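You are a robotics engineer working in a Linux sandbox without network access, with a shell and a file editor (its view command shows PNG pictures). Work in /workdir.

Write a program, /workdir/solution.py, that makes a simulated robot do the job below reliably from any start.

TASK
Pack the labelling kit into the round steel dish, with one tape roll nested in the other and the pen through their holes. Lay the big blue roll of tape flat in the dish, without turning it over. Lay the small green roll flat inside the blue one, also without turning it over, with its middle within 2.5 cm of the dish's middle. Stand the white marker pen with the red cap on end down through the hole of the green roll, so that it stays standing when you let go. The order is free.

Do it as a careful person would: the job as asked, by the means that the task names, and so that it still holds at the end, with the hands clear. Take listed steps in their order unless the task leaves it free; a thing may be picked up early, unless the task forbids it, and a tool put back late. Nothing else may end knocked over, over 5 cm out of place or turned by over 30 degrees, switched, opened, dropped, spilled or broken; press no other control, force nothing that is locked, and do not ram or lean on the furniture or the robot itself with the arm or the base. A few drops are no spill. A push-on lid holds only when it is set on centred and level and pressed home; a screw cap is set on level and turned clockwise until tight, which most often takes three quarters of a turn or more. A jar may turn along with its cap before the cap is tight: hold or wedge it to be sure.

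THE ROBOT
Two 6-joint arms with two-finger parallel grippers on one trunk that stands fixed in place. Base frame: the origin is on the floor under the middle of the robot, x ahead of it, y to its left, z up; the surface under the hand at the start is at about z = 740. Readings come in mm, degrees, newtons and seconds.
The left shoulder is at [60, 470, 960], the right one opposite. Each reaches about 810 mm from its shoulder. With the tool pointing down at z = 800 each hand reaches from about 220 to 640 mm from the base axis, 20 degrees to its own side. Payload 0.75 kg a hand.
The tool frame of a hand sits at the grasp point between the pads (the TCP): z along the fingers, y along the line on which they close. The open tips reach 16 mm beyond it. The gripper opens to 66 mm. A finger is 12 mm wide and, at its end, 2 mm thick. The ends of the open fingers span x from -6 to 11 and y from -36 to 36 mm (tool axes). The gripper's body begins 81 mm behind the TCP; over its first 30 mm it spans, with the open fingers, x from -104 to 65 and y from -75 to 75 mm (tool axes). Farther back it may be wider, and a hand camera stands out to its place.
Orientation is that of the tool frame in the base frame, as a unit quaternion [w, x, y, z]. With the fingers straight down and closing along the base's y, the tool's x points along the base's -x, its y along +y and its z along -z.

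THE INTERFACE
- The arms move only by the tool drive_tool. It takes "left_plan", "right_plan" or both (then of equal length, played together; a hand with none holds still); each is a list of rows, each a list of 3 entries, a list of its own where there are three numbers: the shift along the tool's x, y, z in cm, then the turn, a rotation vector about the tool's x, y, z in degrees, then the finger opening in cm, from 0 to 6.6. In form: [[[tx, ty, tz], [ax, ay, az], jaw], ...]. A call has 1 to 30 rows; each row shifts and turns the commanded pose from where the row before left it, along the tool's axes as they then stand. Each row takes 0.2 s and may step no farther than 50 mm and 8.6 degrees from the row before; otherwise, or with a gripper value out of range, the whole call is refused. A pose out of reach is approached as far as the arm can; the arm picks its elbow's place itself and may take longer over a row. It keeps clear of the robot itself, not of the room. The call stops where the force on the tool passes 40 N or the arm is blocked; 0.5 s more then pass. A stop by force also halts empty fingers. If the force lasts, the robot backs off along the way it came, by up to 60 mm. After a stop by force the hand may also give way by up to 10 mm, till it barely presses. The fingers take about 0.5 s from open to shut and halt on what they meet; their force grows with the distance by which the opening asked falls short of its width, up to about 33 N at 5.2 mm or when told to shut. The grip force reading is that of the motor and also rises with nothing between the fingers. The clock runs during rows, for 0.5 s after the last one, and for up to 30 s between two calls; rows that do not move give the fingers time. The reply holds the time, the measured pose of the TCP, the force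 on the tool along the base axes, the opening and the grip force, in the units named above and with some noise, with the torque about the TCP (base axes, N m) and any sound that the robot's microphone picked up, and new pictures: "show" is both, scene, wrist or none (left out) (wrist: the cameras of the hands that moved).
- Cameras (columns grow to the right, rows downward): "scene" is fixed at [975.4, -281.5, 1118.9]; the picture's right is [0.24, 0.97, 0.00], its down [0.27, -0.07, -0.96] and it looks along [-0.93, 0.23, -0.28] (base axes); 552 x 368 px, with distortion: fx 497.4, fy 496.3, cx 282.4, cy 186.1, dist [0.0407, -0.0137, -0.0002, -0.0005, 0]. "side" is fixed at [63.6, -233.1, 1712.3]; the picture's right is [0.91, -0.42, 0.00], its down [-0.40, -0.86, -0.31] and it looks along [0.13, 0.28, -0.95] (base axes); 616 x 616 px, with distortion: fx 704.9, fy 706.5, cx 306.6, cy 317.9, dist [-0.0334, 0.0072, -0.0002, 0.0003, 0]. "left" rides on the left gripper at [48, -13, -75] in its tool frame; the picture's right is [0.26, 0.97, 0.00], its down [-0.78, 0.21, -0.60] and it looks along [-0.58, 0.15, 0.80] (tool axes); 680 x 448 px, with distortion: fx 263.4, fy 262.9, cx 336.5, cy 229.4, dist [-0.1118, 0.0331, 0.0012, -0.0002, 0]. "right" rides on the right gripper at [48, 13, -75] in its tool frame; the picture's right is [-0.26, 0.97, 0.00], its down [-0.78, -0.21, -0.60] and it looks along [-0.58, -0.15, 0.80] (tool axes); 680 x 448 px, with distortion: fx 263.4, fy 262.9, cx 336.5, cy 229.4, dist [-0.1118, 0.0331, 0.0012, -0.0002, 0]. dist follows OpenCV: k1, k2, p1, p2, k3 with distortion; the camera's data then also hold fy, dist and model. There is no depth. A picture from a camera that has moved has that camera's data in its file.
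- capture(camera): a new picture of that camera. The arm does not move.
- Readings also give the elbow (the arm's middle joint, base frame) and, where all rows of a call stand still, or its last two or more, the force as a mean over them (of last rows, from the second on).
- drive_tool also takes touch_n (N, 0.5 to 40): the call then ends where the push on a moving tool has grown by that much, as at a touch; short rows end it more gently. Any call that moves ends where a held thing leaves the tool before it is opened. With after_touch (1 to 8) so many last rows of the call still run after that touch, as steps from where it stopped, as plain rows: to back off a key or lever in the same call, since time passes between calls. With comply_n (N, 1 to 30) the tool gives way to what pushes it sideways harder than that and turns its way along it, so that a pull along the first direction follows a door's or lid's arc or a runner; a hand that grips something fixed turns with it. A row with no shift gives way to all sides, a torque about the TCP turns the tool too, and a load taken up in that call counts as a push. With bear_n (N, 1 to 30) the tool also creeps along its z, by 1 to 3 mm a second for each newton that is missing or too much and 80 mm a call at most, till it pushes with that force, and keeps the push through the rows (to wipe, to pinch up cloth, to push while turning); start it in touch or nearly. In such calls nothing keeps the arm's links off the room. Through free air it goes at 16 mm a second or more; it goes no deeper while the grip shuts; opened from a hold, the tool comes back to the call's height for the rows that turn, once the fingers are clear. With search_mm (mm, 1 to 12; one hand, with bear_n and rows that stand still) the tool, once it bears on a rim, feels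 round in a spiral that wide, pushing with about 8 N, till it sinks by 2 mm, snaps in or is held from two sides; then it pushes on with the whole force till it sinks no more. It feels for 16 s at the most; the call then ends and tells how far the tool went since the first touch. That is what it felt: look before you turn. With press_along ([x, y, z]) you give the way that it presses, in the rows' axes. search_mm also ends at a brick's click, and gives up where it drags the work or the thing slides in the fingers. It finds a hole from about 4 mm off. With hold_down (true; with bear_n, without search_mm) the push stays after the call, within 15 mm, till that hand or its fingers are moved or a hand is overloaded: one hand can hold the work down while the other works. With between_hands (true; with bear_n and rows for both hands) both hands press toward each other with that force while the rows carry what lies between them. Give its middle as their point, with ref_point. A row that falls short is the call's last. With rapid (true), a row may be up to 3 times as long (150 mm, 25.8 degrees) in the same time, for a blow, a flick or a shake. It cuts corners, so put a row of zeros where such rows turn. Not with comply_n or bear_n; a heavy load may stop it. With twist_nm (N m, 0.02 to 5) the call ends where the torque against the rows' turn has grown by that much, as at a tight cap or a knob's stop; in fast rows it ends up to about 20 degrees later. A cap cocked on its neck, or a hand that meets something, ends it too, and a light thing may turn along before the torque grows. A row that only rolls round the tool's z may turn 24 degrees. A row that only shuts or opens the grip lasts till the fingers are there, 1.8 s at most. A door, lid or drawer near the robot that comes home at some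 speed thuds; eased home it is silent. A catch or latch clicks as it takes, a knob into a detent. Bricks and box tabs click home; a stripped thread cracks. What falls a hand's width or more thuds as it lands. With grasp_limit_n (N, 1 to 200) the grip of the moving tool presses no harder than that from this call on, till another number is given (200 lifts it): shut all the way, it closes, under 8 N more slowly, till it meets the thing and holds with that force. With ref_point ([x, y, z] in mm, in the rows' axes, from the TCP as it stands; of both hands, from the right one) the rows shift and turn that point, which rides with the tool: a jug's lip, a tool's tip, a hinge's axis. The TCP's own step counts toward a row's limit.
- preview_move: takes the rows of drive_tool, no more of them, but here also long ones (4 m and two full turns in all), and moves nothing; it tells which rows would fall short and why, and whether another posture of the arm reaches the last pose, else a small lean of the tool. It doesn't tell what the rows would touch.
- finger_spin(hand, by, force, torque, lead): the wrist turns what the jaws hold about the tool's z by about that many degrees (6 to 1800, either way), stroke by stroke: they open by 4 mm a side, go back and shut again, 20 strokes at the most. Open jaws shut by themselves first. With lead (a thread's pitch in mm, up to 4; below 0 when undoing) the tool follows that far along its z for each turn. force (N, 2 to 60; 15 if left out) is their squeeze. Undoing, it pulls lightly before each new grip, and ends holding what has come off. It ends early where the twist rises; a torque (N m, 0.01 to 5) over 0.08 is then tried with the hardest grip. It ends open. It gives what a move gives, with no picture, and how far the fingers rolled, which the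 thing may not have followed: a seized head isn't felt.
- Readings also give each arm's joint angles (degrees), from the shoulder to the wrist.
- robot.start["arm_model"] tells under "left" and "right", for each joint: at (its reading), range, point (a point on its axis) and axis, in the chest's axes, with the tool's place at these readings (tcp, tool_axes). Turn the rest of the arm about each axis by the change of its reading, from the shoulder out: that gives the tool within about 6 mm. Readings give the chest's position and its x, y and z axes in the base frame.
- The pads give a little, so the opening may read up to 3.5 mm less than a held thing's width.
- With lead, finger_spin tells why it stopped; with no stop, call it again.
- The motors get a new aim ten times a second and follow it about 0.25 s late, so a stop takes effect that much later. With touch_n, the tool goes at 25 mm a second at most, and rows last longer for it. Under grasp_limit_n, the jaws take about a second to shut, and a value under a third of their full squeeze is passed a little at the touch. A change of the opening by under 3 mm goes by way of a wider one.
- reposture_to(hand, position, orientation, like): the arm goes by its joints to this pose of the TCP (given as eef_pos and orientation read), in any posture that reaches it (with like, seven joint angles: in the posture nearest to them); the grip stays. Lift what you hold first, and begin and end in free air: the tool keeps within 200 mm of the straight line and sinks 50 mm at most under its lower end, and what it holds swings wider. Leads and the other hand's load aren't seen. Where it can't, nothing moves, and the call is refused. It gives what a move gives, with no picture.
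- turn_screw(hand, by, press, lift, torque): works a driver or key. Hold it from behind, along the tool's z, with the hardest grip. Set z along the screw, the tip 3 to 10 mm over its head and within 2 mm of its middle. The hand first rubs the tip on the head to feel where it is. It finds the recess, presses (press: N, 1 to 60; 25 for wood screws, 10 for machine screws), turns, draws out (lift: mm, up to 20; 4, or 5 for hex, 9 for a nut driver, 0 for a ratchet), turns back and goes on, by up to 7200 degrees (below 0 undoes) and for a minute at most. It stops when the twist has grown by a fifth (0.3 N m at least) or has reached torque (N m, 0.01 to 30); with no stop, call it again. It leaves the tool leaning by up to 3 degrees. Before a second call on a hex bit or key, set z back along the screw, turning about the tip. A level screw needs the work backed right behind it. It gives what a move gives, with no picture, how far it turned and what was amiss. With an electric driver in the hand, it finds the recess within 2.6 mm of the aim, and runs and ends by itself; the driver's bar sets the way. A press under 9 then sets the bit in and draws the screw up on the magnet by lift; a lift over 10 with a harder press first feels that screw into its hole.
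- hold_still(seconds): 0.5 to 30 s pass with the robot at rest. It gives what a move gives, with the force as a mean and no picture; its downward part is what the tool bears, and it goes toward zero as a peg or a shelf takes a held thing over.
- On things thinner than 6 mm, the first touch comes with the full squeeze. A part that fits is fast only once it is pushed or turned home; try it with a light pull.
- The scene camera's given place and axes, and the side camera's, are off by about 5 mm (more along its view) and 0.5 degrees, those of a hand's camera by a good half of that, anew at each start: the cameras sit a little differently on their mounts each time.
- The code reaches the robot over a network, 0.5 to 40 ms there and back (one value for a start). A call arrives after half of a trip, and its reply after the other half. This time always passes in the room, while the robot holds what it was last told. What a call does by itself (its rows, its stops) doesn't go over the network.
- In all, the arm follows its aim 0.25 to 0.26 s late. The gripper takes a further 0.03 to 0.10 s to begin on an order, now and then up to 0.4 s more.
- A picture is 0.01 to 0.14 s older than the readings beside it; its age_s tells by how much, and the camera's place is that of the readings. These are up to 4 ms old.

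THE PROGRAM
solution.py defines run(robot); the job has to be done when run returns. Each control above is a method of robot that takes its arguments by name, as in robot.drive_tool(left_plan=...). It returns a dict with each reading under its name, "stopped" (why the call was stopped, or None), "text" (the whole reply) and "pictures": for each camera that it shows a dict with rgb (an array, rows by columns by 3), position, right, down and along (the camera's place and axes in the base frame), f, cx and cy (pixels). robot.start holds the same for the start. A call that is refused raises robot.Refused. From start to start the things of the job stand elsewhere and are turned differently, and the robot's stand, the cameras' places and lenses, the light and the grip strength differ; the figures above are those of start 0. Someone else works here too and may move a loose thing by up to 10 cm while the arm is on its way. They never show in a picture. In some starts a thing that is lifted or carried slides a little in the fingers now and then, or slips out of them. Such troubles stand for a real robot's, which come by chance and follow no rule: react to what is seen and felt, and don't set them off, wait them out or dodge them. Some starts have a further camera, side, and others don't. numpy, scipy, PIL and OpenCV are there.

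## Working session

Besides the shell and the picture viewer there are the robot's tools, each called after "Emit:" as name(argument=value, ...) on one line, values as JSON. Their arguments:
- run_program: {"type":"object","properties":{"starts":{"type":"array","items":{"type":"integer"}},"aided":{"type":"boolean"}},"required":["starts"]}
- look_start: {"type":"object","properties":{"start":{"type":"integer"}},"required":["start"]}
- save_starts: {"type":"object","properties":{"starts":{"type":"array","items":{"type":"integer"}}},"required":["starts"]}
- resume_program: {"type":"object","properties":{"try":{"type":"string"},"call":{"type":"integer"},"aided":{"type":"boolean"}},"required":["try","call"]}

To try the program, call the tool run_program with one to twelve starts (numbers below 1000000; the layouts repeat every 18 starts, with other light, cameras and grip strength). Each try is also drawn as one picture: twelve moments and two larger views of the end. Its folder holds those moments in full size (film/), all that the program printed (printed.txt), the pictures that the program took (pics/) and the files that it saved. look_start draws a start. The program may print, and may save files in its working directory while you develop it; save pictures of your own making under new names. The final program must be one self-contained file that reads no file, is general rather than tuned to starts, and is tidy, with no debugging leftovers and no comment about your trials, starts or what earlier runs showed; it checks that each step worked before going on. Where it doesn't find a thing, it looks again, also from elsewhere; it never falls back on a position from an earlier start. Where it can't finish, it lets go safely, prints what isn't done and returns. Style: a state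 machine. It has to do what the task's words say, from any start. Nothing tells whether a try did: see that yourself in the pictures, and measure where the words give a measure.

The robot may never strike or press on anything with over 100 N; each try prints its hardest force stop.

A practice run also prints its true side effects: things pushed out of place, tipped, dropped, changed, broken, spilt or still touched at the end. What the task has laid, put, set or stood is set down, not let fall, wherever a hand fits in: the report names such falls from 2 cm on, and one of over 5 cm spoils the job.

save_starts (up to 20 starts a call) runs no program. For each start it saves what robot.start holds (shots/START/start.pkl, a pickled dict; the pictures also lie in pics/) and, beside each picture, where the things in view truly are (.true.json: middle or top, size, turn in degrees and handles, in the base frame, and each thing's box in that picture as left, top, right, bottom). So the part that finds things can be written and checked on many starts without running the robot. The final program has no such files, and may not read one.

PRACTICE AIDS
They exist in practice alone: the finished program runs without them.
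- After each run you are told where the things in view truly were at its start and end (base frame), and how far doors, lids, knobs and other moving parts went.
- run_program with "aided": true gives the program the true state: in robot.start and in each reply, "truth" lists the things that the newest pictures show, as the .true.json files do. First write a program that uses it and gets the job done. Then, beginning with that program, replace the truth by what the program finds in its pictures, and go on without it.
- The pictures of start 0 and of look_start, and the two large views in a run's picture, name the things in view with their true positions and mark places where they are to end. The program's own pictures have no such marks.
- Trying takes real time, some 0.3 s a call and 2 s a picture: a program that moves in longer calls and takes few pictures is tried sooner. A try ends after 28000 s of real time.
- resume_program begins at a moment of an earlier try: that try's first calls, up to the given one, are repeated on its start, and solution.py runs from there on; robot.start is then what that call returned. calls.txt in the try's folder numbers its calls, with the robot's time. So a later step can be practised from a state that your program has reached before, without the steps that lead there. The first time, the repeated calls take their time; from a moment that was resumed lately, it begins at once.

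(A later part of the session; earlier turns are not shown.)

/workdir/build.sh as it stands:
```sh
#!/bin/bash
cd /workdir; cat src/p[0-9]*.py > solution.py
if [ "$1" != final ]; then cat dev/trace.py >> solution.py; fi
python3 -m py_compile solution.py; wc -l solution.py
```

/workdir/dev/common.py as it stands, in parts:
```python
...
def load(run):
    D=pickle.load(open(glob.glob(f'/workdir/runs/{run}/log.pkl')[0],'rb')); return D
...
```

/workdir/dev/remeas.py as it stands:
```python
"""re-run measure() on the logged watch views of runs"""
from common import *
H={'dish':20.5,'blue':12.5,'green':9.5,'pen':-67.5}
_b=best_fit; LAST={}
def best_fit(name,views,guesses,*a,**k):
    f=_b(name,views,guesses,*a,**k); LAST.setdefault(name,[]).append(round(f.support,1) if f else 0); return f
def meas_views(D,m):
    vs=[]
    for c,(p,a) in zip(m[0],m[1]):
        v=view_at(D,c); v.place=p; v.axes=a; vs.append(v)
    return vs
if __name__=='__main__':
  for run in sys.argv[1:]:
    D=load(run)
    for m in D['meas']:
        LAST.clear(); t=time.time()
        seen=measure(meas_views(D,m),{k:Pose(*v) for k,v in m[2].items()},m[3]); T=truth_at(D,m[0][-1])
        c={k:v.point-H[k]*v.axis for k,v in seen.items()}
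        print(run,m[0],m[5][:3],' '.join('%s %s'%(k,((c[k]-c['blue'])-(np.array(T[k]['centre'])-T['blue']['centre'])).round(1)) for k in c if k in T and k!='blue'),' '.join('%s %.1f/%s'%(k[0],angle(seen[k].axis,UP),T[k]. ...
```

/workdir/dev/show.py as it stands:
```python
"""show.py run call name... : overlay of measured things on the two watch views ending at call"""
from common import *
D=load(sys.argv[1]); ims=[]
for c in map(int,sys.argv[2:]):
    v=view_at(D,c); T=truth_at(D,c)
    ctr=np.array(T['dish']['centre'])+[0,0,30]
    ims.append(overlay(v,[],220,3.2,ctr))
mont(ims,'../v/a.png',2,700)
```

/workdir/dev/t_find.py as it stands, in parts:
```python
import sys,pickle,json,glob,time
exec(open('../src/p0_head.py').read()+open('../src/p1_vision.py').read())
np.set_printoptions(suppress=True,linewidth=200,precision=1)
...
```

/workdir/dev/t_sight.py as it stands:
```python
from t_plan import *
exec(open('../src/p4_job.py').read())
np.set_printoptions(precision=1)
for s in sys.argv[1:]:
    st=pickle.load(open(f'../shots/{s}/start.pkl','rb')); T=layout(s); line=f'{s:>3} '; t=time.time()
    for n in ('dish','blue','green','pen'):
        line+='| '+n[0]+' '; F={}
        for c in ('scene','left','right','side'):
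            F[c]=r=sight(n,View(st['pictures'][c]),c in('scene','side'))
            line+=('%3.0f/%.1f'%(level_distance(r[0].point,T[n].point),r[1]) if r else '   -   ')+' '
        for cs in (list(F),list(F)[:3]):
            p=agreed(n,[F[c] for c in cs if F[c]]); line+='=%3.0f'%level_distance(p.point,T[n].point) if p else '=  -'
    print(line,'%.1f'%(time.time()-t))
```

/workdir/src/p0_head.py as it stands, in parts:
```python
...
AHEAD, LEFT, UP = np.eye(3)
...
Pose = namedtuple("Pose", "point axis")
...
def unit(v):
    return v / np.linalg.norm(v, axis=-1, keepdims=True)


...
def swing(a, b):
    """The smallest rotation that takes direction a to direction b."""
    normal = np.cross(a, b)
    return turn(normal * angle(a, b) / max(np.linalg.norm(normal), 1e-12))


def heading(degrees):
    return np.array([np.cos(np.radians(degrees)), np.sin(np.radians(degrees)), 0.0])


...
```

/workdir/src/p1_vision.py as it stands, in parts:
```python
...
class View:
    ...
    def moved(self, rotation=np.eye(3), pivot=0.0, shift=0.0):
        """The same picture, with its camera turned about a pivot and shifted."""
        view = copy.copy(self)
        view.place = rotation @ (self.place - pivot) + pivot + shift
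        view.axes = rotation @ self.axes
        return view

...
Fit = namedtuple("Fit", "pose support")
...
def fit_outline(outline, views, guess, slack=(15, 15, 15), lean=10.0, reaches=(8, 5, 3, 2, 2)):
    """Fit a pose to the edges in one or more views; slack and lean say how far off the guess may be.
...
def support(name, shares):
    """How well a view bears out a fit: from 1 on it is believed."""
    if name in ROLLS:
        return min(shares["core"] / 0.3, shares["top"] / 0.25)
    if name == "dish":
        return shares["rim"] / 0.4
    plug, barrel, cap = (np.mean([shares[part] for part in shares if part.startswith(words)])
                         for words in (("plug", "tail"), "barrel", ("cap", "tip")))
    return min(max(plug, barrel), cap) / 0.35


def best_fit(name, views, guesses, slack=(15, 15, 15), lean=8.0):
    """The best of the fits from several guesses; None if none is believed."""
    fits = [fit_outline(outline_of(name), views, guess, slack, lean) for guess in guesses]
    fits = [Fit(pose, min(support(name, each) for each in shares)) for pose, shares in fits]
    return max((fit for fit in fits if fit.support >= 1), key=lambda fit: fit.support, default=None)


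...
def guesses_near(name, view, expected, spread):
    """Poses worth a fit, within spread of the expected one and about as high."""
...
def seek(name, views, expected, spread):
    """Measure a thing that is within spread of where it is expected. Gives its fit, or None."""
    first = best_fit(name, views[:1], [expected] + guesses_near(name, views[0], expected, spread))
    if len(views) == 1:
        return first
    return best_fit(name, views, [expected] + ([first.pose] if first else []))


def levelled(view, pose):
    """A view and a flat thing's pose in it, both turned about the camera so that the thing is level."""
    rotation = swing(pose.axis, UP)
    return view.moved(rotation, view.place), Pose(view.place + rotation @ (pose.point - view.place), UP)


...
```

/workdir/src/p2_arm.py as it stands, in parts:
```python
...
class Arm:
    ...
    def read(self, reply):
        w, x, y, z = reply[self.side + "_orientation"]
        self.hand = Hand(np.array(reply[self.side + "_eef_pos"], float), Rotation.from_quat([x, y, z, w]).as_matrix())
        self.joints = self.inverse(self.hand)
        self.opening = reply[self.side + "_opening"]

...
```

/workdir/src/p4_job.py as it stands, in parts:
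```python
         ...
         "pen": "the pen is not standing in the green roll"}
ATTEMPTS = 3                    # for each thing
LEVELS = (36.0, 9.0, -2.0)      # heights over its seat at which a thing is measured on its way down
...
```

```bash
cd /workdir && cat runs/009_start2/trace.txt | sed -n 4,62p | cut -c1-170
```

```text
APPROACH blue call 0 t 0.0
  mv 1 r [ 300. -350. 1000.] err [0.2 1.3 0.8] [ 0.3 -0.2  0. ] q [ 27. -16. 118.   0.  77.  27.] o 65.9 F [6. 4. 2.] 
  mv 2 l [303. 199. 878.] err [ 0.5  0.7 -0.2] [-0.   0.3 -0.2] q [ 45.  16. 106.   6.  67.  27.] o 65.9 F [ 5. -4. -1.] 
  pic call 3 ['left'] {'blue': [274.0, 166.0, 752.0], 'dish': [280.0, -60.0, 761.0], 'green': [348.0, -201.0, 749.0], 'pen': [392.0, 174.0, 749.0]}
    fit blue 1 [274.3 149.6 765.8] [-1.3  3.  57.2] s3.0
GRASP blue call 3 t 7.6
  mv 4 l [296. 195. 808.] err [ 0.7 -1.9  3.5] [-0.4 -0.3 -0.2] q [ 46.  21. 112.   8.  51.  25.] o 40.0 F [ 2. -3. -1.] 
  pic call 5 ['left'] {'blue': [261.0, 230.0, 752.0], 'dish': [280.0, -60.0, 761.0], 'green': [348.0, -201.0, 749.0], 'pen': [392.0, 174.0, 749.0]}
    fit blue 1 NONE
  mv 6 l [306. 194. 881.] err [ 1.2 -0.5  1.1] [-0.  -0.3  0. ] q [ 45.  14. 107.   7.  64.  26.] o 40.0 F [ 5. -4.  1.] 
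CHOOSE blue call 6 t 12.7
SEARCH blue call 6 t 12.7
  where {'dish': (array([276., -62., 781.]), array([0., 0., 1.])), 'green': (array([ 345., -204.,  759.]), array([0., 0., 1.])), 'pen': (array([402., 100., 748.]), array(
APPROACH blue call 6 t 12.7
  mv 7 l [310. 191. 878.] err [-0.1  0.3  1.3] [-0. -0. -0.] q [ 45.  16. 105.   6.  65.  20.] o 65.9 F [ 4. -4.  1.] 
  pic call 8 ['left'] {'blue': [261.0, 230.0, 752.0], 'dish': [280.0, -60.0, 761.0], 'green': [348.0, -201.0, 749.0], 'pen': [392.0, 174.0, 749.0]}
    fit blue 1 [259.6 212.7 761.4] [-2.3  2.8 57.2] s2.7
CHOOSE blue call 8 t 15.4
SEARCH blue call 8 t 15.4
  where {'dish': (array([276., -62., 781.]), array([0., 0., 1.])), 'green': (array([ 345., -204.,  759.]), array([0., 0., 1.])), 'pen': (array([402., 100., 748.]), array(
APPROACH blue call 8 t 15.4
  mv 9 l [305. 260. 868.] err [-1.  -1.2 -0.4] [-0.   0.3  0.1] q [ 34.  14. 113.  11.  68.  22.] o 65.9 F [ 3. -3. -2.] 
  pic call 10 ['left'] {'blue': [261.0, 230.0, 752.0], 'dish': [280.0, -60.0, 761.0], 'green': [348.0, -201.0, 749.0], 'pen': [392.0, 174.0, 749.0]}
    fit blue 1 [264.2 215.9 763.2] [-2.   2.5 57.2] s3.1
GRASP blue call 10 t 18.5
  mv 11 l [289. 262. 803.] err [-1.9  0.4 -0.2] [-0.4  0.1 -0.1] q [ 35.  20. 119.  13.  56.  20.] o 40.0 F [-2.  1. -3.] 
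  pic call 12 ['left'] {'blue': [261.0, 230.0, 752.0], 'dish': [280.0, -60.0, 761.0], 'green': [348.0, -201.0, 749.0], 'pen': [392.0, 174.0, 749.0]}
    fit blue 1 [262.6 219.5 763.3] [-2.   2.5 57.2] s2.4
  mv 13 l [273. 265. 761.] err [ 0.3 -0.9  1.8] [-0.3 -0.2 -0. ] q [ 37.  25. 123.  15.  47.  18.] o 40.0 F [-1.  1. -2.] 
  pic call 14 ['left'] {'blue': [261.0, 230.0, 752.0], 'dish': [280.0, -60.0, 761.0], 'green': [348.0, -201.0, 749.0], 'pen': [392.0, 174.0, 749.0]}
    fit blue 1 [261.7 221.7 763.4] [-2.1  2.6 57.2] s1.8
  mv 15 l [272. 268. 761.] err [-1.1  1.1 -0.1] [-0.   0.1 -0.2] q [ 36.  25. 123.  15.  47.  18.] o 40.0 F [ 1. -0. -2.] 
  mv 17 l [272. 269. 830.] err [ 0.5 -0.2  0.2] [-0.1  0.1  0.1] q [ 36.  14. 122.  13.  59.  21.] o 17.9 F [ 2. -1. -3.] 
CARRY blue call 17 t 29.1
  mv 18 l [247. -25. 833.] err [ 0.2  3.4 -4.9] [ 0.8 -0.1  0. ] q [62. 39. 78. 22. 59. 97.] o 17.9 F [-2.  4. -3.] 
  mv 19 r [ 296. -176.  904.] err [-0.2 -0.5  0.3] [ 0.1 -0.   0.1] q [  32.    5.  128.   59.   47. -110.] o 65.9 F [-3. -2. -2.] 
LOWER blue call 19 t 38.6
  pic call 20 ['right'] {'blue': [279.0, -49.0, 811.0], 'dish': [280.0, -60.0, 761.0], 'green': [348.0, -201.0, 749.0], 'pen': [392.0, 174.0, 749.0]}
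  mv 21 r [ 351. -151.  904.] err [ 0.2 -0.  -0.3] [-0.2 -0.1  0.3] q [  30.   25.   97.   43.   73. -119.] o 65.9 F [-4. -2. -0.] 
  pic call 22 ['right'] {'blue': [279.0, -49.0, 812.0], 'dish': [280.0, -60.0, 761.0], 'green': [348.0, -201.0, 749.0], 'pen': [392.0, 174.0, 749.0]}
    fit blue 1 [281.3 -46.2 831. ] [ 3.2 -5.9 56.9] s2.8
    fit blue 1 [280.3 -49.1 833.7] [ 3.2 -5.1 57. ] s3.0
    fit dish 2 [279.2 -56.9 789.5] [ 2.8 -1.1 57.2] s1.6
    MEAS {'dish': [-0.5, 0.0, 0.3]} {'blue': (np.float64(4.4), 5), 'dish': (np.float64(0.0), 0)}
   lower -1 h 44.7 off 10.2 tilt 4.4 [-0.5 10.2  0. ]
  mv 24 l [248. -32. 818.] err [-0.7  1.7 -3. ] [ 0.6 -0.2 -0. ] q [62. 40. 79. 25. 54. 93.] o 17.6 F [ 2. -3. -1.] 
  pic call 25 ['right'] {'blue': [279.0, -59.0, 799.0], 'dish': [280.0, -60.0, 761.0], 'green': [348.0, -201.0, 749.0], 'pen': [392.0, 174.0, 749.0]}
  mv 26 r [ 296. -176.  904.] err [ 0.4 -1.1 -0.4] [-0.1 -0.1 -0.1] q [  32.    5.  128.   58.   47. -110.] o 65.9 F [ 1.  2. -3.] 
  pic call 27 ['right'] {'blue': [279.0, -59.0, 799.0], 'dish': [280.0, -60.0, 761.0], 'green': [348.0, -201.0, 749.0], 'pen': [392.0, 174.0, 749.0]}
    fit blue 1 [279.9 -57.4 821.2] [ 6.3  1.7 56.9] s3.0
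    fit blue 1 [281.6 -54.6 818.8] [ 6.2  1.  57. ] s3.0
    fit dish 2 [278.8 -56.7 789.4] [ 2.2 -1.  57.3] s1.3
    MEAS {'dish': [-0.9, 0.3, -0.6]} {'blue': (np.float64(4.7), 4), 'dish': (np.float64(0.0), 0)}
   lower 0 h 32.6 off 1.7 tilt 4.7 [0.2 1.7 0. ]
  mv 29 l [247. -33. 818.] err [ 0.7  1.1 -4.8] [ 0.4 -0.4  0. ] q [64. 40. 79. 18. 53. 98.] o 17.6 F [  6. -12.  -1.] 
  pic call 30 ['right'] {'blue': [281.0, -59.0, 797.0], 'dish': [280.0, -60.0, 761.0], 'green': [348.0, -201.0, 749.0], 'pen': [392.0, 174.0, 749.0]}
  mv 31 r [ 351. -151.  904.] err [0.8 0.3 0.7] [ 0.  -0.3  0.3] q [  30.   24.   97.   43.   73. -119.] o 65.9 F [-4. -2.  0.] 
  pic call 32 ['right'] {'blue': [281.0, -58.0, 797.0], 'dish': [280.0, -60.0, 761.0], 'green': [348.0, -201.0, 749.0], 'pen': [392.0, 174.0, 749.0]}
    fit blue 1 [282.6 -54.8 816.9] [ 1.4 -1.7 57.3] s3.0
```

```bash
cd /workdir && cat runs/009_start2/trace.txt | sed -n 63,80p | cut -c1-170; cd dev; python3 show.py 009_start2 30 32
```

```text
    fit blue 1 [280.9 -57.5 819.3] [ 1.5 -1.1 57.3] s2.9
    fit dish 2 NONE
PUT_DOWN blue call 33 t 58.5
  mv 34 l [247. -31. 830.] err [ 0.6  0.4 -4.1] [ 0.5 -0.1 -0.2] q [64. 39. 78. 17. 55. 99.] o 17.6 F [ 1. -3. -4.] 
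  mv 35 r [ 352. -151.  970.] err [-0.2 -1.  -3.5] [-0.6  0.5 -0.1] q [  30.   19.   91.   41.   81. -111.] o 65.9 F [-6. -4. -5.] 
  mv 36 r [ 300. -350. 1000.] err [-0.5 -0.7  2.9] [ 0.6 -0.5 -0.2] q [ 26. -17. 118.   0.  77.  26.] o 65.9 F [7. 3. 4.] 
  mv 37 l [272. 269. 830.] err [ 1.1 -2.1  4.2] [-0.9 -0.8  0.4] q [ 36.  13. 122.  13.  58.  21.] o 17.6 F [ 1. -2. -1.] 
  mv 38 l [272. 269. 759.] err [-0.2 -3.2  4. ] [-0.8  0.1  0.2] q [ 36.  25. 123.  16.  47.  17.] o 17.6 F [-2.  0.  1.] 
  mv 40 l [307. 268. 872.] err [-0.   0.1  2.3] [-0.3 -0.1  0.2] q [ 33.  12. 113.  11.  69.  20.] o 39.7 F [-6.  4. -4.] 
CHOOSE blue call 40 t 78.6
FINISH blue call 40 t 78.6
  mv 41 l [307. 268. 970.] err [-1.6  0.1  0.8] [-0.2  0.  -0.1] q [ 33.   4. 105.  11.  86.  24.] o 39.7 F [-5.  4. -6.] 
  mv 42 l [ 300.  350. 1000.] err [0.6 0.1 1.4] [-0.3  0.   0. ] q [ 26. -16. 118.   0.  78.  26.] o 65.6 F [ 3. -2.  2.] 
Not done: the blue roll is not laid flat in the dish
Not done: the green roll is not laid flat in the blue one
Not done: the pen is not standing in the green roll
RESULT [] {'blue': 3} calls 42 t 82.5 shift [array([-2.3,  1.5,  2.5]), array([-6.9,  1.9,  3.4])]
```

View /workdir/v/a.png

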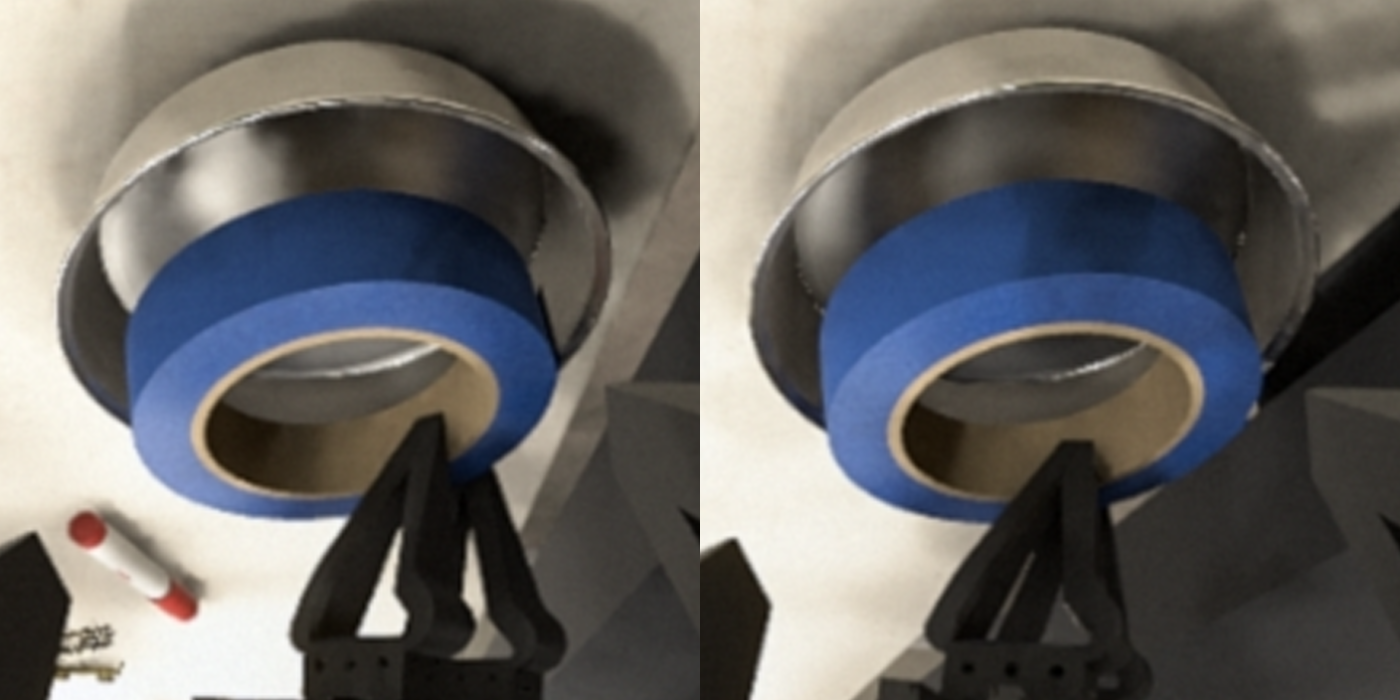

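```bash
cd /workdir/dev && cat > dish2.py <<'EOF'
from remeas import *
from t_plan import layout
rng=np.random.default_rng(0)
def sh(s): return [s['rim'],s['floor'],s['foot']]
T=[];F=[]
for run in ('008_start2','009_start2'):
    D=load(run)
    for m in D['meas']:
        views=meas_views(D,m); where={k:Pose(*v) for k,v in m[2].items()}
        rings=[seek("blue",[view],where["blue"],130) for view in views]
        blue=Pose(np.mean([r.pose.point for r in rings],axis=0),unit(sum(r.pose.axis for r in rings)))
        views=[v.moved(swing(r.pose.axis,blue.axis),r.pose.point,blue.point-r.pose.point) for v,r in zip(views,rings)]
        g=Pose(np.array([279,-56,787.]),UP)
        p,s=fit_outline(dish_outline,views,g,(15,15,15),8); T.append(np.mean([sh(x) for x in s],0))
        for k in range(6):
            d=heading(rng.uniform(0,360))*rng.uniform(8,60)+UP*rng.uniform(-10,10)
            q,s=fit_outline(dish_outline,views,Pose(g.point+d,UP),(15,15,15),8)
            if np.linalg.norm(q.point-p.point)>4: F.append(np.r_[np.mean([sh(x) for x in s],0),np.linalg.norm(q.point-p.point),np.linalg.norm(d)])
np.set_printoptions(precision=2)
T=np.array(T);F=np.array(F); print(T.min(0),np.median(T,0),len(F),np.percentile(F,[50,90,100],axis=0)); print(F[np.argsort(-F[:,0])[:8]]); print(np.sort(F[:,4])[:20])
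EOF
python3 dish2.py
```

```text
[0.44 0.15 0.7 ] [0.64 0.27 1.  ] 151 [[ 0.15  0.14  0.1  36.72 37.96]
 [ 0.23  0.23  0.26 55.64 56.07]
 [ 0.38  0.3   0.45 62.39 60.18]]
[[ 0.38  0.16  0.27 13.82 13.06]
 [ 0.35  0.15  0.21  9.5  15.85]
 [ 0.35  0.05  0.45 10.69 17.03]
 [ 0.34  0.15  0.18 10.04 12.6 ]
 [ 0.29  0.14  0.13 12.78 12.65]
 [ 0.29  0.14  0.02 24.85 22.61]
 [ 0.28  0.06  0.32 17.99 14.71]
 [ 0.28  0.13  0.06 22.18 24.9 ]]
[12.6  12.65 12.74 13.06 13.8  14.71 15.85 15.88 16.32 17.03 18.1  18.19 18.37 19.52 19.96 20.07 20.3  20.48 20.54 20.87]
```

```bash
cd /workdir && python3 - <<'EOF'
p=open('src/p1_vision.py').read()
p=p.replace("""        return shares["rim"] / 0.4
""","""        return (shares["rim"] + max(shares["floor"], shares["foot"]) / 2) / 0.6
""")
p=p.replace("""Fit(pose, min(support(name, each) for each in shares))""","""Fit(pose, np.prod([support(name, each) for each in shares]) ** (1 / len(views)))""")
i=p.index("    first = best_fit(name, views[:1]"); j=p.index("def levelled")
p=p[:i]+"""    guesses = [guess for view in views for guess in guesses_near(name, view, expected, spread)]
    return best_fit(name, views, [expected] + guesses)


"""+p[j:]
open('src/p1_vision.py','w').write(p)
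EOF
sed -i 's/^ATTEMPTS = 3 /ATTEMPTS = 5 /' src/p4_job.py; ./build.sh; cd dev; python3 remeas.py 009_start2;  python3 t_sight.py 0 1 2 3 4 5 6 7 8 9 10 11 12 13 14 15 16 17 100 101 102 103 104 105 106 107 108 109 110 111 112 113 114 115 116 117 | cut -c1-47
```

```text
1091 solution.py
009_start2 [20, 22] LOW dish [-0.6  0.   0.3] b 4.5/5 d 0.0/0 {} 0.4
009_start2 [25, 27] LOW dish [-0.8  0.3 -0.7] b 4.7/4 d 0.0/0 {} 0.4
009_start2 [30, 32] LOW dish [-0.8  0.6 -0.7] b 1.1/1 d 0.0/0 {} 0.4
  0 | d   9/1.8    -       -      7/2.2 =  8=  
  1 | d   8/2.1 431/1.1  10/1.5   8/2.0 =  9=  
  2 | d  10/2.3 501/1.2    -      2/2.4 =  4=  
  3 | d   5/1.9   9/1.3   9/1.6   7/2.1 =  7=  
  4 | d  24/1.8  16/1.0   9/1.3   3/1.9 =  6=  
  5 | d   1/1.8  14/1.9  10/1.4   7/2.2 =  6=  
  6 | d  10/2.1    -      4/1.4   6/1.8 =  5=  
  7 | d  28/1.7  12/1.1    -      9/2.4 =  9=  
  8 | d  25/1.9   9/1.0    -      6/2.2 =  6= 1
  9 | d  19/2.1  39/1.4  18/1.3   1/1.8 =  2= 1
 10 | d   9/2.0    -       -      4/2.0 =  6=  
 11 | d  12/1.7   6/1.6    -      4/2.0 =  4=  
 12 | d  54/1.2   5/1.7    -     10/2.2 =  4= 2
 13 | d   1/2.1  14/1.2   5/2.2   3/2.3 =  1=  
 14 | d  11/2.2  11/1.1   4/1.6   0/2.2 =  3=  
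 15 | d   4/1.9    -       -      3/2.3 =  2=  
 16 | d  19/2.0    -       -      6/2.2 =  9=  
 17 | d  20/2.1  47/1.5   4/1.5   5/1.3 =  2=  
100 | d   7/2.3    -       -      1/2.1 =  3=  
101 | d   6/2.2   6/1.7  26/1.0   7/2.4 =  6=  
102 | d   9/2.0   8/1.4    -      6/2.1 =  4=  
103 | d   4/2.0   9/1.3   5/2.1   4/2.2 =  1=  
104 | d  24/1.7  10/1.1  17/1.0   4/2.3 =  8= 1
105 | d   4/1.8   6/1.1    -      4/2.1 =  4=  
106 | d  14/1.7    -       -      3/1.9 =  7=  
107 | d  22/1.7   3/1.9   2/1.9   4/1.9 =  3=  
108 | d  10/2.4    -       -      1/2.1 =  5=  
109 | d  11/2.4   7/1.2  30/1.3   6/2.2 =  4=  
110 | d    -       -       -      6/2.0 =  -=  
111 | d  10/2.2   9/1.4  10/1.6   4/2.3 =  4=  
112 | d  16/2.0  17/1.0  10/1.3   5/2.2 =  7= 1
113 | d  13/1.7  29/1.1  23/1.4   3/2.1 =  6= 1
114 | d   3/2.1    -     10/1.4   6/2.0 =  5=  
115 | d   8/2.0   8/1.1    -      5/2.0 =  5=  
116 | d   8/2.0   4/1.1    -      1/2.2 =  1=  
117 | d   4/2.1    -       -      1/1.9 =  2=  
```

Emit:
run_program(starts=[2], aided=true)

```text
start 2: the program ran to its end; ended at 244 s after 128 calls; force stops 0; side effects: none; picture: runs/010_start2/film.png
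truly, at the start (base frame, mm): masking tape middle [274.0, 166.0, 752.0], turned -123.0 degrees; steel parts dish middle [280.0, -60.0, 761.0], turned 100.0 degrees; insulating tape middle [348.0, -201.0, 749.0], turned 31.0 degrees; parts dish top [280.0, -60.0, 754.0], turned 100.0 degrees; marker pen middle [392.0, 174.0, 749.0], turned 101.0 degrees; dial cord pulley middle [447.0, 165.0, 756.0], turned to 0.0 degrees (shut 0.0, open 360.0); three pulley bracket middle [455.0, 162.0, 753.0], turned -90.0 degrees; dial cord pulley middle [457.0, 183.0, 744.0], turned to -0.0 degrees (shut 0.0, open 360.0); snapped dial cord middle [497.0, 204.0, 751.0]; 6 mm pan head screw middle [496.0, 191.0, 742.0], turned -158.0 degrees; 5 mm pan head screw middle [486.0, 213.0, 742.0], turned -81.0 degrees; 5 mm pan head screw middle [470.0, 245.0, 742.0], turned 107.0 degrees; split washer middle [479.0, 234.0, 740.0], turned -28.0 degrees; 7 mm pan head screw middle [477.0, 246.0, 742.0], turned 147.0 degrees; 5 mm pan head screw middle [490.0, 234.0, 742.0], turned -66.0 degrees; 7 mm pan head screw middle [448.0, 278.0, 742.0], turned -36.0 degrees
truly, at the end (base frame, mm): masking tape middle [285.0, -59.0, 766.0], turned -77.0 degrees; steel parts dish middle [280.0, -60.0, 761.0], turned 100.0 degrees; insulating tape middle [279.0, -54.0, 763.0], turned -50.0 degrees; parts dish top [280.0, -60.0, 754.0], turned 100.0 degrees; marker pen middle [280.0, -56.0, 821.0], turned -108.0 degrees; 8 mm pan head screw middle [456.0, 303.0, 746.0], turned 52.0 degrees; pulled tone knob middle [465.0, -405.0, 749.0], turned -10.0 degrees; 4 mm pan head screw middle [454.0, 295.0, 742.0], turned 53.0 degrees; pulled tuning knob middle [480.0, -350.0, 749.0], turned -90.0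 degrees; 7 mm pan head screw middle [448.0, 278.0, 742.0], turned -36.0 degrees; 7 mm pan head screw middle [454.0, 287.0, 742.0], turned 114.0 degrees; 5 mm pan head screw middle [454.0, 275.0, 742.0], turned 119.0 degrees; pulled tone knob middle [515.0, -395.0, 749.0], turned -50.0 degrees; dial cord pulley middle [447.0, 165.0, 756.0], turned to 0.0 degrees (shut 0.0, open 360.0); dial cord pulley middle [457.0, 183.0, 744.0], turned to -0.0 degrees (shut 0.0, open 360.0); sponge middle [420.0, -570.0, 756.0]
truly, parts that move: dial cord pulley turns from 0 (shut) to 360 (open) degrees: 0 at the start, 0 to 0 on the way, 0 at the end; dial cord pulley turns from 0 (shut) to 360 (open) degrees: -0 at the start, -0 to -0 on the way, -0 at the end; dial cord pulley turns from 0 (shut) to 360 (open) degrees: -0 at the start, -0 to -0 on the way, -0 at the end; dial cord pulley turns from 0 (shut) to 360 (open) degrees: -0 at the start, -0 to -0 on the way, 0 at the end; bath start button slides from 0 (shut) to 2 (open) mm: -0 at the start, -0 to -0 on the way, -0 at the end; dial cord pulley turns from 0 (shut) to 360 (open) degrees: -0 at the start, -0 to -0 on the way, -0 at the end
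cho sea app gra car low rel ins cho sea app gra car low rel ins cho sea app gra car low rel ins cho fin res
RESULT ['blue', 'green', 'pen'] {'blue': 1, 'green': 1, 'pen': 1} calls 128 t 244.2 shift [array([-3. ,  1.5,  2.7]), array([-7.3,  2. ,  3.4])]
```

View /workdir/runs/010_start2/film.png

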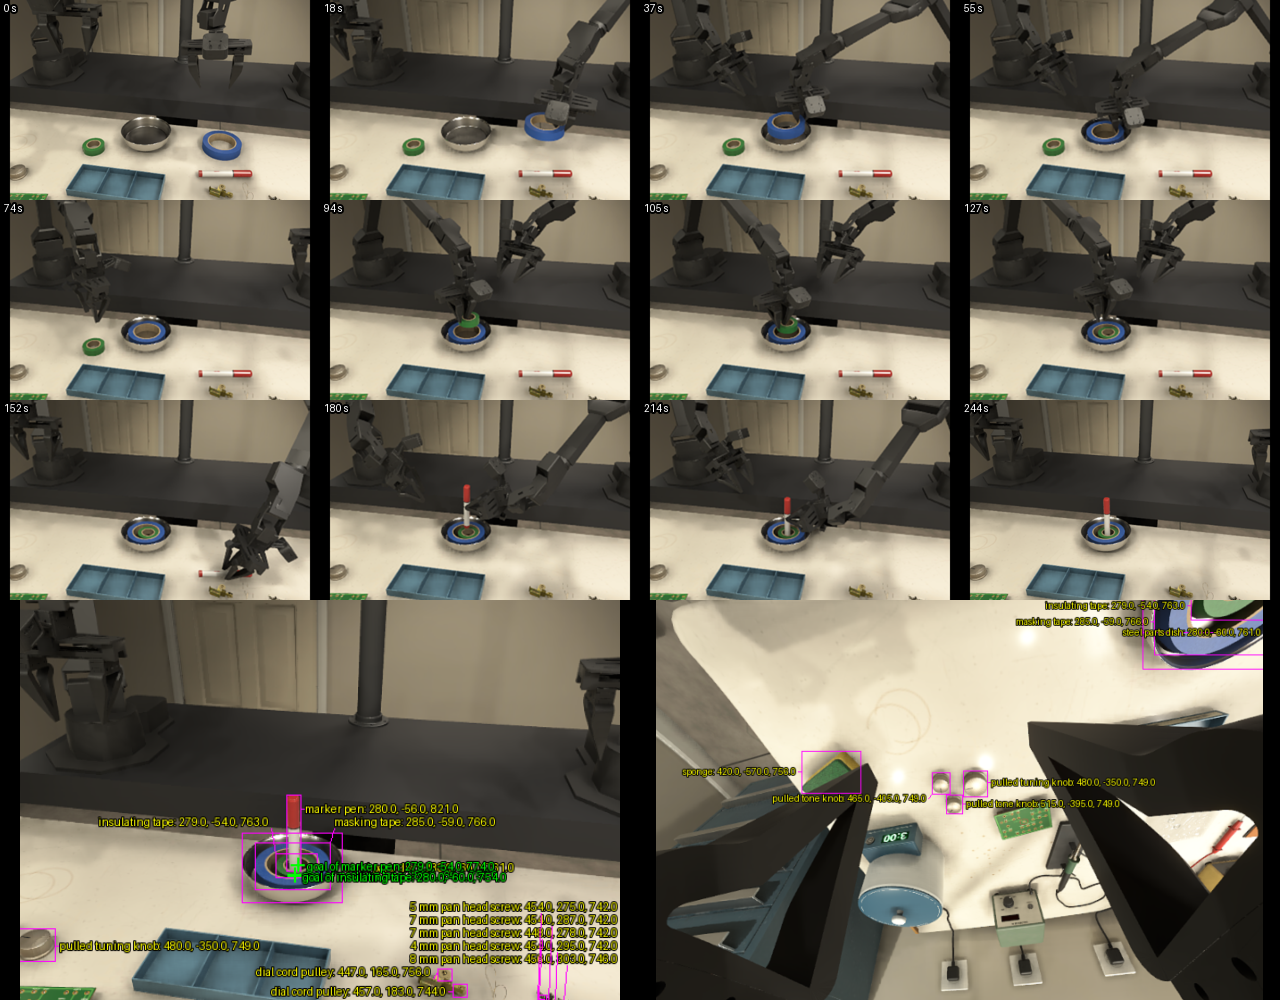

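```bash
cd /workdir && cp -r src src_v1 && sed -n '/^APPROACH green/,$p' runs/010_start2/trace.txt | grep -v "fit blue 1\|^  pic\|fit dish" | sed 's/np.float64//g' | cut -c1-200
```

```text
APPROACH green call 39 t 69.8
  mv 40 r [ 362. -187.  878.] err [ 0.1 -1.8  0.1] [-0.2  0.3 -0.9] q [ 43.  19. 101.   0.  61. -91.] o 65.9 F [-6. -7. -2.] 
    fit green 1 [ 343.3 -206.2  759.6] [ 2.2  0.9 57.2] s3.3
GRASP green call 41 t 74.4
  mv 42 r [ 362. -188.  808.] err [-0.2 -2.  -0.5] [-0.3  0.1  0.1] q [ 42.  27. 103.   1.  53. -93.] o 33.0 F [ 1. -1. -1.] 
    fit green 1 [ 346.9 -205.9  759.9] [ 2.3  0.7 57.2] s2.7
  mv 44 r [ 364. -189.  763.] err [-0.4  0.7  0.7] [0.  0.1 0.4] q [ 42.  33. 103.   1.  46. -94.] o 33.0 F [0. 0. 1.] 
    fit green 1 [ 348.8 -205.8  759.5] [ 2.3  0.8 57.2] s2.4
  mv 46 r [ 366. -189.  763.] err [0.6 0.3 0.3] [-0.  -0.1 -0.3] q [ 42.  33. 102.   1.  46. -93.] o 33.0 F [ 6.  5. -1.] 
  mv 48 r [ 366. -188.  832.] err [-1.3 -2.  -3.3] [-0.5  0.5  0.1] q [ 42.  25. 101.   1.  57. -93.] o 13.4 F [-4. -2. -5.] 
CARRY green call 48 t 85.0
  mv 49 r [297. -72. 832.] err [ 0.1  0.1 -1.2] [-0.3 -0.1 -0.1] q [59. 31. 90. -0. 59. 15.] o 12.5 F [ 4.  8. -1.] 
  mv 50 l [165.  40. 928.] err [0.1 0.8 1.9] [-0.1 -0.8 -0.4] q [ 90.   7. 118. -56.  39.  90.] o 65.9 F [ 2.  1. -1.] 
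LOWER green call 50 t 93.7
  mv 52 l [133. -29. 928.] err [-0.6  1.8 -1.4] [ 0.4 -0.4 -0. ] q [ 97.  30.  83. -45.  72. 103.] o 65.9 F [ 2.  6. -1.] 
    fit green 2 [253.7 -67.5 822.8] [ 2.1  2.4 57.2] s2.6
    MEAS {'dish': [0.1, -0.5, -1.0], 'green': [0.0, 0.1, -0.3]} {'blue': ((0.0), 0), 'dish': ((0.0), 0), 'green': ((0.3), 0)}
   lower -1 h 52.6 off 8.6 tilt 0.3 [-7.   5.1  0. ]
  mv 55 r [303. -77. 814.] err [-0.1  0.3 -0.7] [-0.1  0.1  0.1] q [59. 33. 90. -0. 57. 14.] o 12.5 F [ 3.  5. -1.] 
  mv 57 l [165.  40. 928.] err [-0.1  0.9 -1.2] [ 0.2 -0.4 -0.2] q [ 90.   8. 118. -56.  38.  90.] o 65.9 F [-2. -1. -4.] 
    fit green 2 [259.1 -72.  805.5] [ 1.9  2.3 57.2] s2.7
    MEAS {'dish': [0.8, -0.4, -1.0], 'green': [-0.1, -0.6, -0.7]} {'blue': ((0.0), 0), 'dish': ((0.5), 0), 'green': ((0.6), 0)}
   lower 0 h 35.3 off 0.3 tilt 0.6 [-0.1  0.3  0. ]
  mv 60 r [301. -74. 788.] err [0.8 0.3 0.9] [ 0.2 -0.2 -0. ] q [59. 36. 90. -0. 54. 14.] o 12.5 F [-5. -6. -0.] 
  mv 62 l [133. -29. 928.] err [-0.8  1.2 -0.2] [-0.   0.1 -0.1] q [ 97.  30.  83. -45.  72. 103.] o 65.9 F [ 0. -5.  1.] 
    fit green 2 [256.4 -70.2 781.3] [ 2.9  3.4 57.1] s2.6
    MEAS {'dish': [0.8, -0.5, -1.2], 'green': [-0.5, 0.0, -0.3]} {'blue': ((0.0), 0), 'dish': ((0.3), 0), 'green': ((0.8), 1)}
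   lower 1 h 10.7 off 1.4 tilt 0.8 [0.3 1.4 0. ]
  mv 65 r [301. -74. 776.] err [0.8 0.3 2. ] [-0.  -0.2 -0. ] q [59. 37. 91. -0. 52. 14.] o 12.5 F [2. 5. 2.] 
  mv 67 l [165.  40. 928.] err [-0.6  1.3  0.1] [ 0.  -0.2 -0. ] q [ 90.   7. 118. -55.  38.  90.] o 65.9 F [ 0.  5. -4.] 
    fit green 2 [256.  -71.  770.7] [ 2.3  2.6 57.2] s2.2
    MEAS {'dish': [0.2, -0.6, -1.2], 'green': [-0.6, -0.1, -0.8]} {'blue': ((0.0), 0), 'dish': ((0.3), 0), 'green': ((0.2), 0)}
   lower 2 h 0.2 off 1.0 tilt 0.2 [0.9 0.4 0. ]
RELEASE green call 69 t 122.3
  mv 71 r [301. -74. 808.] err [ 0.1 -0.9 -4.8] [-0.6  0.2  0.1] q [59. 34. 90. -0. 56. 14.] o 17.3 F [-1. -1. -4.] 
  mv 72 r [302. -74. 844.] err [ 0.8  0.5 -5.6] [-0.4  0.2 -0. ] q [59. 31. 88. -0. 62. 14.] o 17.3 F [ 5.  8. -5.] 
  mv 73 r [302. -74. 970.] err [-2.9 -0.7  0.5] [0.  0.  0.4] q [59. 23. 76. -0. 83. 13.] o 17.3 F [-2. -3. -4.] 
  mv 74 r [ 300. -350. 1000.] err [-1.4 -0.6  2.9] [ 1.  -0.6  0.2] q [ 26. -17. 119.   1.  77.  26.] o 65.9 F [-0. -1.  2.] 
INSPECT green call 74 t 133.1
  mv 76 l [133. -29. 928.] err [-0.4 -0.7 -2.5] [ 0.3 -0.   0. ] q [ 97.  31.  82. -45.  72. 103.] o 65.9 F [ 1.  5. -3.] 
    fit green 2 [255.8 -71.3 770.5] [ 2.4  2.6 57.2] s2.5
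    MEAS {'dish': [0.9, 0.2, -1.2], 'green': [-0.1, 0.4, 0.1]} {'blue': ((0.0), 0), 'dish': ((0.2), 0), 'green': ((0.1), 0)}
   inspect blue [ 4.2  0.8 -0. ] 0.0
   inspect green [-5.1  5.4  0.1] 0.1
CHOOSE green call 77 t 136.8
SEARCH pen call 77 t 136.8
  where {'dish': (array([257., -77., 781.]), array([-0.,  0.,  1.])), 'pen': (array([402., 100., 748.]), array([-0.2,  1. ,  0. ])), 'blue': (array([261., -76., 779.]), array([-0.,  0.,  1.])), 'green
APPROACH pen call 77 t 136.8
  mv 78 l [374. 228. 861.] err [ 1.4 -1.5  2.7] [-0.9 -0.3  0.4] q [ 28.  10. 122.  35.  35. 105.] o 65.9 F [-2.  1. -2.] 
    fit pen 1 [414.6 104.6 754.4] [-12.4  55.9   2.1] s2.1
GRASP pen call 79 t 144.4
  mv 80 l [393. 201. 807.] err [ 3.8 -2.9  3.6] [-0.9 -0.6  0.3] q [ 31.  22. 115.  35.  30. 105.] o 33.0 F [ 3. -1. -0.] 
    fit pen 1 [411.7 103.4 753.4] [-12.5  55.9   1. ] s2.1
  mv 82 l [394. 183. 763.] err [ 0.7 -0.3  1.8] [-0.3 -0.2  0. ] q [ 33.  30. 114.  44.  24.  97.] o 33.0 F [-3.  3. -2.] 
    fit pen 1 [409.8 105.2 752.1] [-12.7  55.9   0.4] s1.3
  mv 84 l [392. 185. 759.] err [ 0.4 -1.6  1.9] [-0.4 -0.2  0.1] q [ 33.  30. 115.  48.  23.  93.] o 33.0 F [-3.  0. -0.] 
  mv 86 l [392. 183. 830.] err [ 0.5 -0.5 -0.9] [-0.3  0.3  0.2] q [ 33.  20. 114.  35.  32. 109.] o 15.4 F [ 2. -2. -3.] 
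CARRY pen call 86 t 155.3
  mv 88 l [259. -69. 891.] err [ 1.2  1.8 -1.9] [ 0.6 -0.3  0. ] q [  56.   34.   98.   96.   43. -125.] o 15.4 F [-5.  6. -1.] 
  mv 89 r [ 237. -192.  904.] err [ 2.1 -0.4  3. ] [-0.  -0.7 -0.1] q [ 44. -12. 146.  69.  25. -97.] o 65.9 F [ 2.  1. -2.] 
LOWER pen call 89 t 170.6
  mv 91 r [ 297. -187.  904.] err [-1.5  1.9  1.8] [ 0.3 -0.   0.2] q [  30.    7.  124.   54.   55. -115.] o 65.9 F [ 0. -0. -1.] 
    fit green 2 [279.1 -49.7 778.7] [ 2.5 -1.7 57.2] s3.3
    fit pen 2 [255.9 -71.5 816.8] [ 2.  -3.8 57.1] s1.5
    MEAS {'dish': [0.1, 1.0, -1.1], 'green': [0.0, 0.1, 0.1], 'pen': [1.3, 0.5, -1.4]} {'blue': ((0.0), 0), 'dish': ((0.1), 0), 'green': ((0.3), 0), 'pen': ((2.4), 88)}
   lower -1 h 56.7 off 32.5 tilt 2.4 [-25.  -20.8   0. ]
  mv 94 l [286. -44. 870.] err [ 1.3 -1.   0.9] [ 0.1 -0.2  0.1] q [  51.   37.   99.   99.   49. -132.] o 15.4 F [ 4. -7. -1.] 
  mv 96 r [ 237. -192.  904.] err [0.5 0.  1.8] [ 0.1 -0.3 -0.3] q [ 44. -11. 146.  71.  24. -97.] o 65.9 F [ 3. -1. -1.] 
    fit green 2 [279.1 -49.9 778.7] [ 2.4 -1.7 57.2] s2.9
    fit pen 2 [281.9 -52.4 797.5] [ 2.2 -1.5 57.2] s1.4
    MEAS {'dish': [0.2, 1.2, -1.1], 'green': [0.0, 0.2, 0.1], 'pen': [1.4, -1.1, -2.0]} {'blue': ((0.0), 0), 'dish': ((0.3), 0), 'green': ((0.4), 0), 'pen': ((0.5), 91)}
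   lower 0 h 38.0 off 2.8 tilt 0.5 [ 2. -2.  0.]
  mv 99 l [286. -42. 868.] err [ 0.3  1.1 -0.3] [ 0.1  0.1 -0.1] q [  51.   37.  100.   99.   49. -133.] o 15.4 F [-3.  2. -1.] 
  mv 101 r [ 297. -187.  904.] err [-0.8 -0.4  0.3] [ 0.3 -0.   0.1] q [  29.    7.  124.   54.   55. -116.] o 65.9 F [-2. -2. -2.] 
    fit green 2 [279.1 -50.2 778.8] [ 2.5 -1.7 57.2] s2.9
    fit pen 2 [280.1 -49.2 796. ] [ 2.8 -1.5 57.2] s1.4
    MEAS {'dish': [0.2, 1.1, -1.0], 'green': [0.0, 0.1, 0.1], 'pen': [1.3, -0.7, -1.7]} {'blue': ((0.0), 0), 'dish': ((0.3), 0), 'green': ((0.3), 0), 'pen': ((0.2), 91)}
   lower 0 h 36.3 off 1.4 tilt 0.2 [0.2 1.4 0. ]
  mv 104 l [286. -42. 841.] err [0.7 0.2 0.7] [-0.2 -0.2 -0. ] q [  51.   41.  100.  103.   50. -138.] o 15.4 F [-1.  3. -1.] 
  mv 106 r [ 237. -192.  904.] err [-1.  -0.7  0.1] [-0.2  0.1 -0.2] q [ 44. -11. 146.  70.  25. -96.] o 65.9 F [ 2. -1. -3.] 
    fit green 2 [279.2 -50.1 778.7] [ 2.4 -1.7 57.2] s2.9
    fit pen 2 [280.2 -52.2 771.2] [ 2.3 -1.  57.2] s1.6
    MEAS {'dish': [0.2, 1.0, -1.0], 'green': [0.0, 0.2, -0.0], 'pen': [1.0, -1.7, -1.4]} {'blue': ((0.0), 0), 'dish': ((0.3), 0), 'green': ((0.3), 0), 'pen': ((0.5), 92)}
   lower 1 h 11.6 off 2.7 tilt 0.5 [ 1.3 -2.4  0. ]
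  mv 109 l [286. -40. 839.] err [ 0.3 -0.5  0.2] [ 0.2 -0.1  0. ] q [  51.   41.  100.  102.   50. -138.] o 15.4 F [ 1.  0. -2.] 
  mv 111 r [ 297. -187.  904.] err [0.  1.1 1. ] [ 0.3 -0.2  0.2] q [  29.    7.  124.   54.   55. -116.] o 65.9 F [ 0.  0. -1.] 
    fit green 2 [278.9 -50.4 779. ] [ 2.6 -1.6 57.2] s2.9
    fit pen 2 [279.3 -49.4 768.1] [ 2.8 -0.8 57.2] s1.2
    MEAS {'dish': [0.2, 1.2, -1.1], 'green': [0.0, 0.2, 0.1], 'pen': [2.1, -0.5, -1.8]} {'blue': ((0.0), 0), 'dish': ((0.3), 0), 'green': ((0.3), 0), 'pen': ((0.5), 91)}
   lower 1 h 8.2 off 1.1 tilt 0.5 [0.8 0.8 0. ]
  mv 114 l [286. -42. 829.] err [ 1.2 -1.1  0.3] [-0.  -0.4  0.3] q [  51.   42.   99.  103.   49. -139.] o 15.4 F [-3.  3.  1.] 
  mv 116 r [ 237. -192.  904.] err [ 1.  -0.5  1.5] [ 0.2 -0.1 -0.5] q [ 44. -11. 146.  71.  25. -97.] o 65.9 F [ 2. -2. -2.] 
    fit green 2 [278.9 -50.3 779.1] [ 2.6 -1.5 57.2] s2.9
    fit pen 2 [280.2 -50.6 760.8] [ 1.8 -2.3 57.2] s1.2
    MEAS {'dish': [0.2, 1.1, -1.1], 'green': [1.0, 0.0, 0.2], 'pen': [2.1, -1.9, -0.2]} {'blue': ((0.0), 0), 'dish': ((0.3), 0), 'green': ((0.2), 0), 'pen': ((1.3), 90)}
   lower 2 h 0.8 off 2.2 tilt 1.3 [ 2.1 -0.7  0. ]
RELEASE pen call 118 t 217.5
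  mv 120 l [294. -17. 842.] err [-1.1 -0.4 -2.7] [ 0.2 -0.  -0.3] q [  48.   39.  104.  101.   51. -140.] o 65.6 F [ 3. -2. -4.] 
  mv 121 l [302.  18. 856.] err [-1.2 -0.6 -1.6] [ 0.1 -0.  -0. ] q [  44.   34.  109.   97.   54. -140.] o 65.6 F [ 6. -5. -6.] 
  mv 122 l [301.  17. 970.] err [0.6 0.1 0. ] [-0.  -0.4 -0. ] q [  44.   19.  106.   84.   53. -118.] o 65.6 F [ 3. -5. -2.] 
  mv 123 l [ 300.  350. 1000.] err [-2.2  1.   3. ] [-0.7 -0.5  0.5] q [ 26. -17. 119.   0.  77.  27.] o 65.6 F [-4.  2. -1.] 
INSPECT pen call 123 t 230.9
  mv 125 r [ 297. -187.  904.] err [-0.6 -0.3  1.7] [-0.  -0.   0.2] q [  29.    7.  124.   53.   56. -115.] o 65.9 F [-5. -2.  1.] 
    fit green 2 [279.  -50.2 778.7] [ 2.5 -1.7 57.2] s2.8
    fit pen 2 [280.1 -52.  759.4] [ 2.4 -1.1 57.2] s1.8
    MEAS {'dish': [0.2, 1.0, -1.0], 'green': [1.0, 0.1, 0.2], 'pen': [1.7, 0.0, -0.1]} {'blue': ((0.0), 0), 'dish': ((0.2), 0), 'green': ((0.4), 0), 'pen': ((0.3), 90)}
   inspect blue [ 4.8  0.  -0. ] 0.0
   inspect green [-5.   5.   0.1] 0.4
   inspect pen [ 2.  -2.3 -0.1] 0.3
CHOOSE pen call 126 t 234.9
FINISH None call 126 t 234.9
  mv 127 r [ 296. -186.  970.] err [ 0.7 -0.8 -2.7] [-0.2  0.5  0. ] q [  29.    0.  118.   48.   64. -104.] o 65.9 F [-1. -0. -4.] 
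  mv 128 r [ 300. -350. 1000.] err [0.7 2.4 1.6] [ 0.7 -0.2  0.3] q [ 27. -16. 118.   1.  77.  26.] o 65.9 F [5. 2. 0.] 
RESULT ['blue', 'green', 'pen'] {'blue': 1, 'green': 1, 'pen': 1} calls 128 t 244.2 shift [array([-3. ,  1.5,  2.7]), array([-7.3,  2. ,  3.4])]
```

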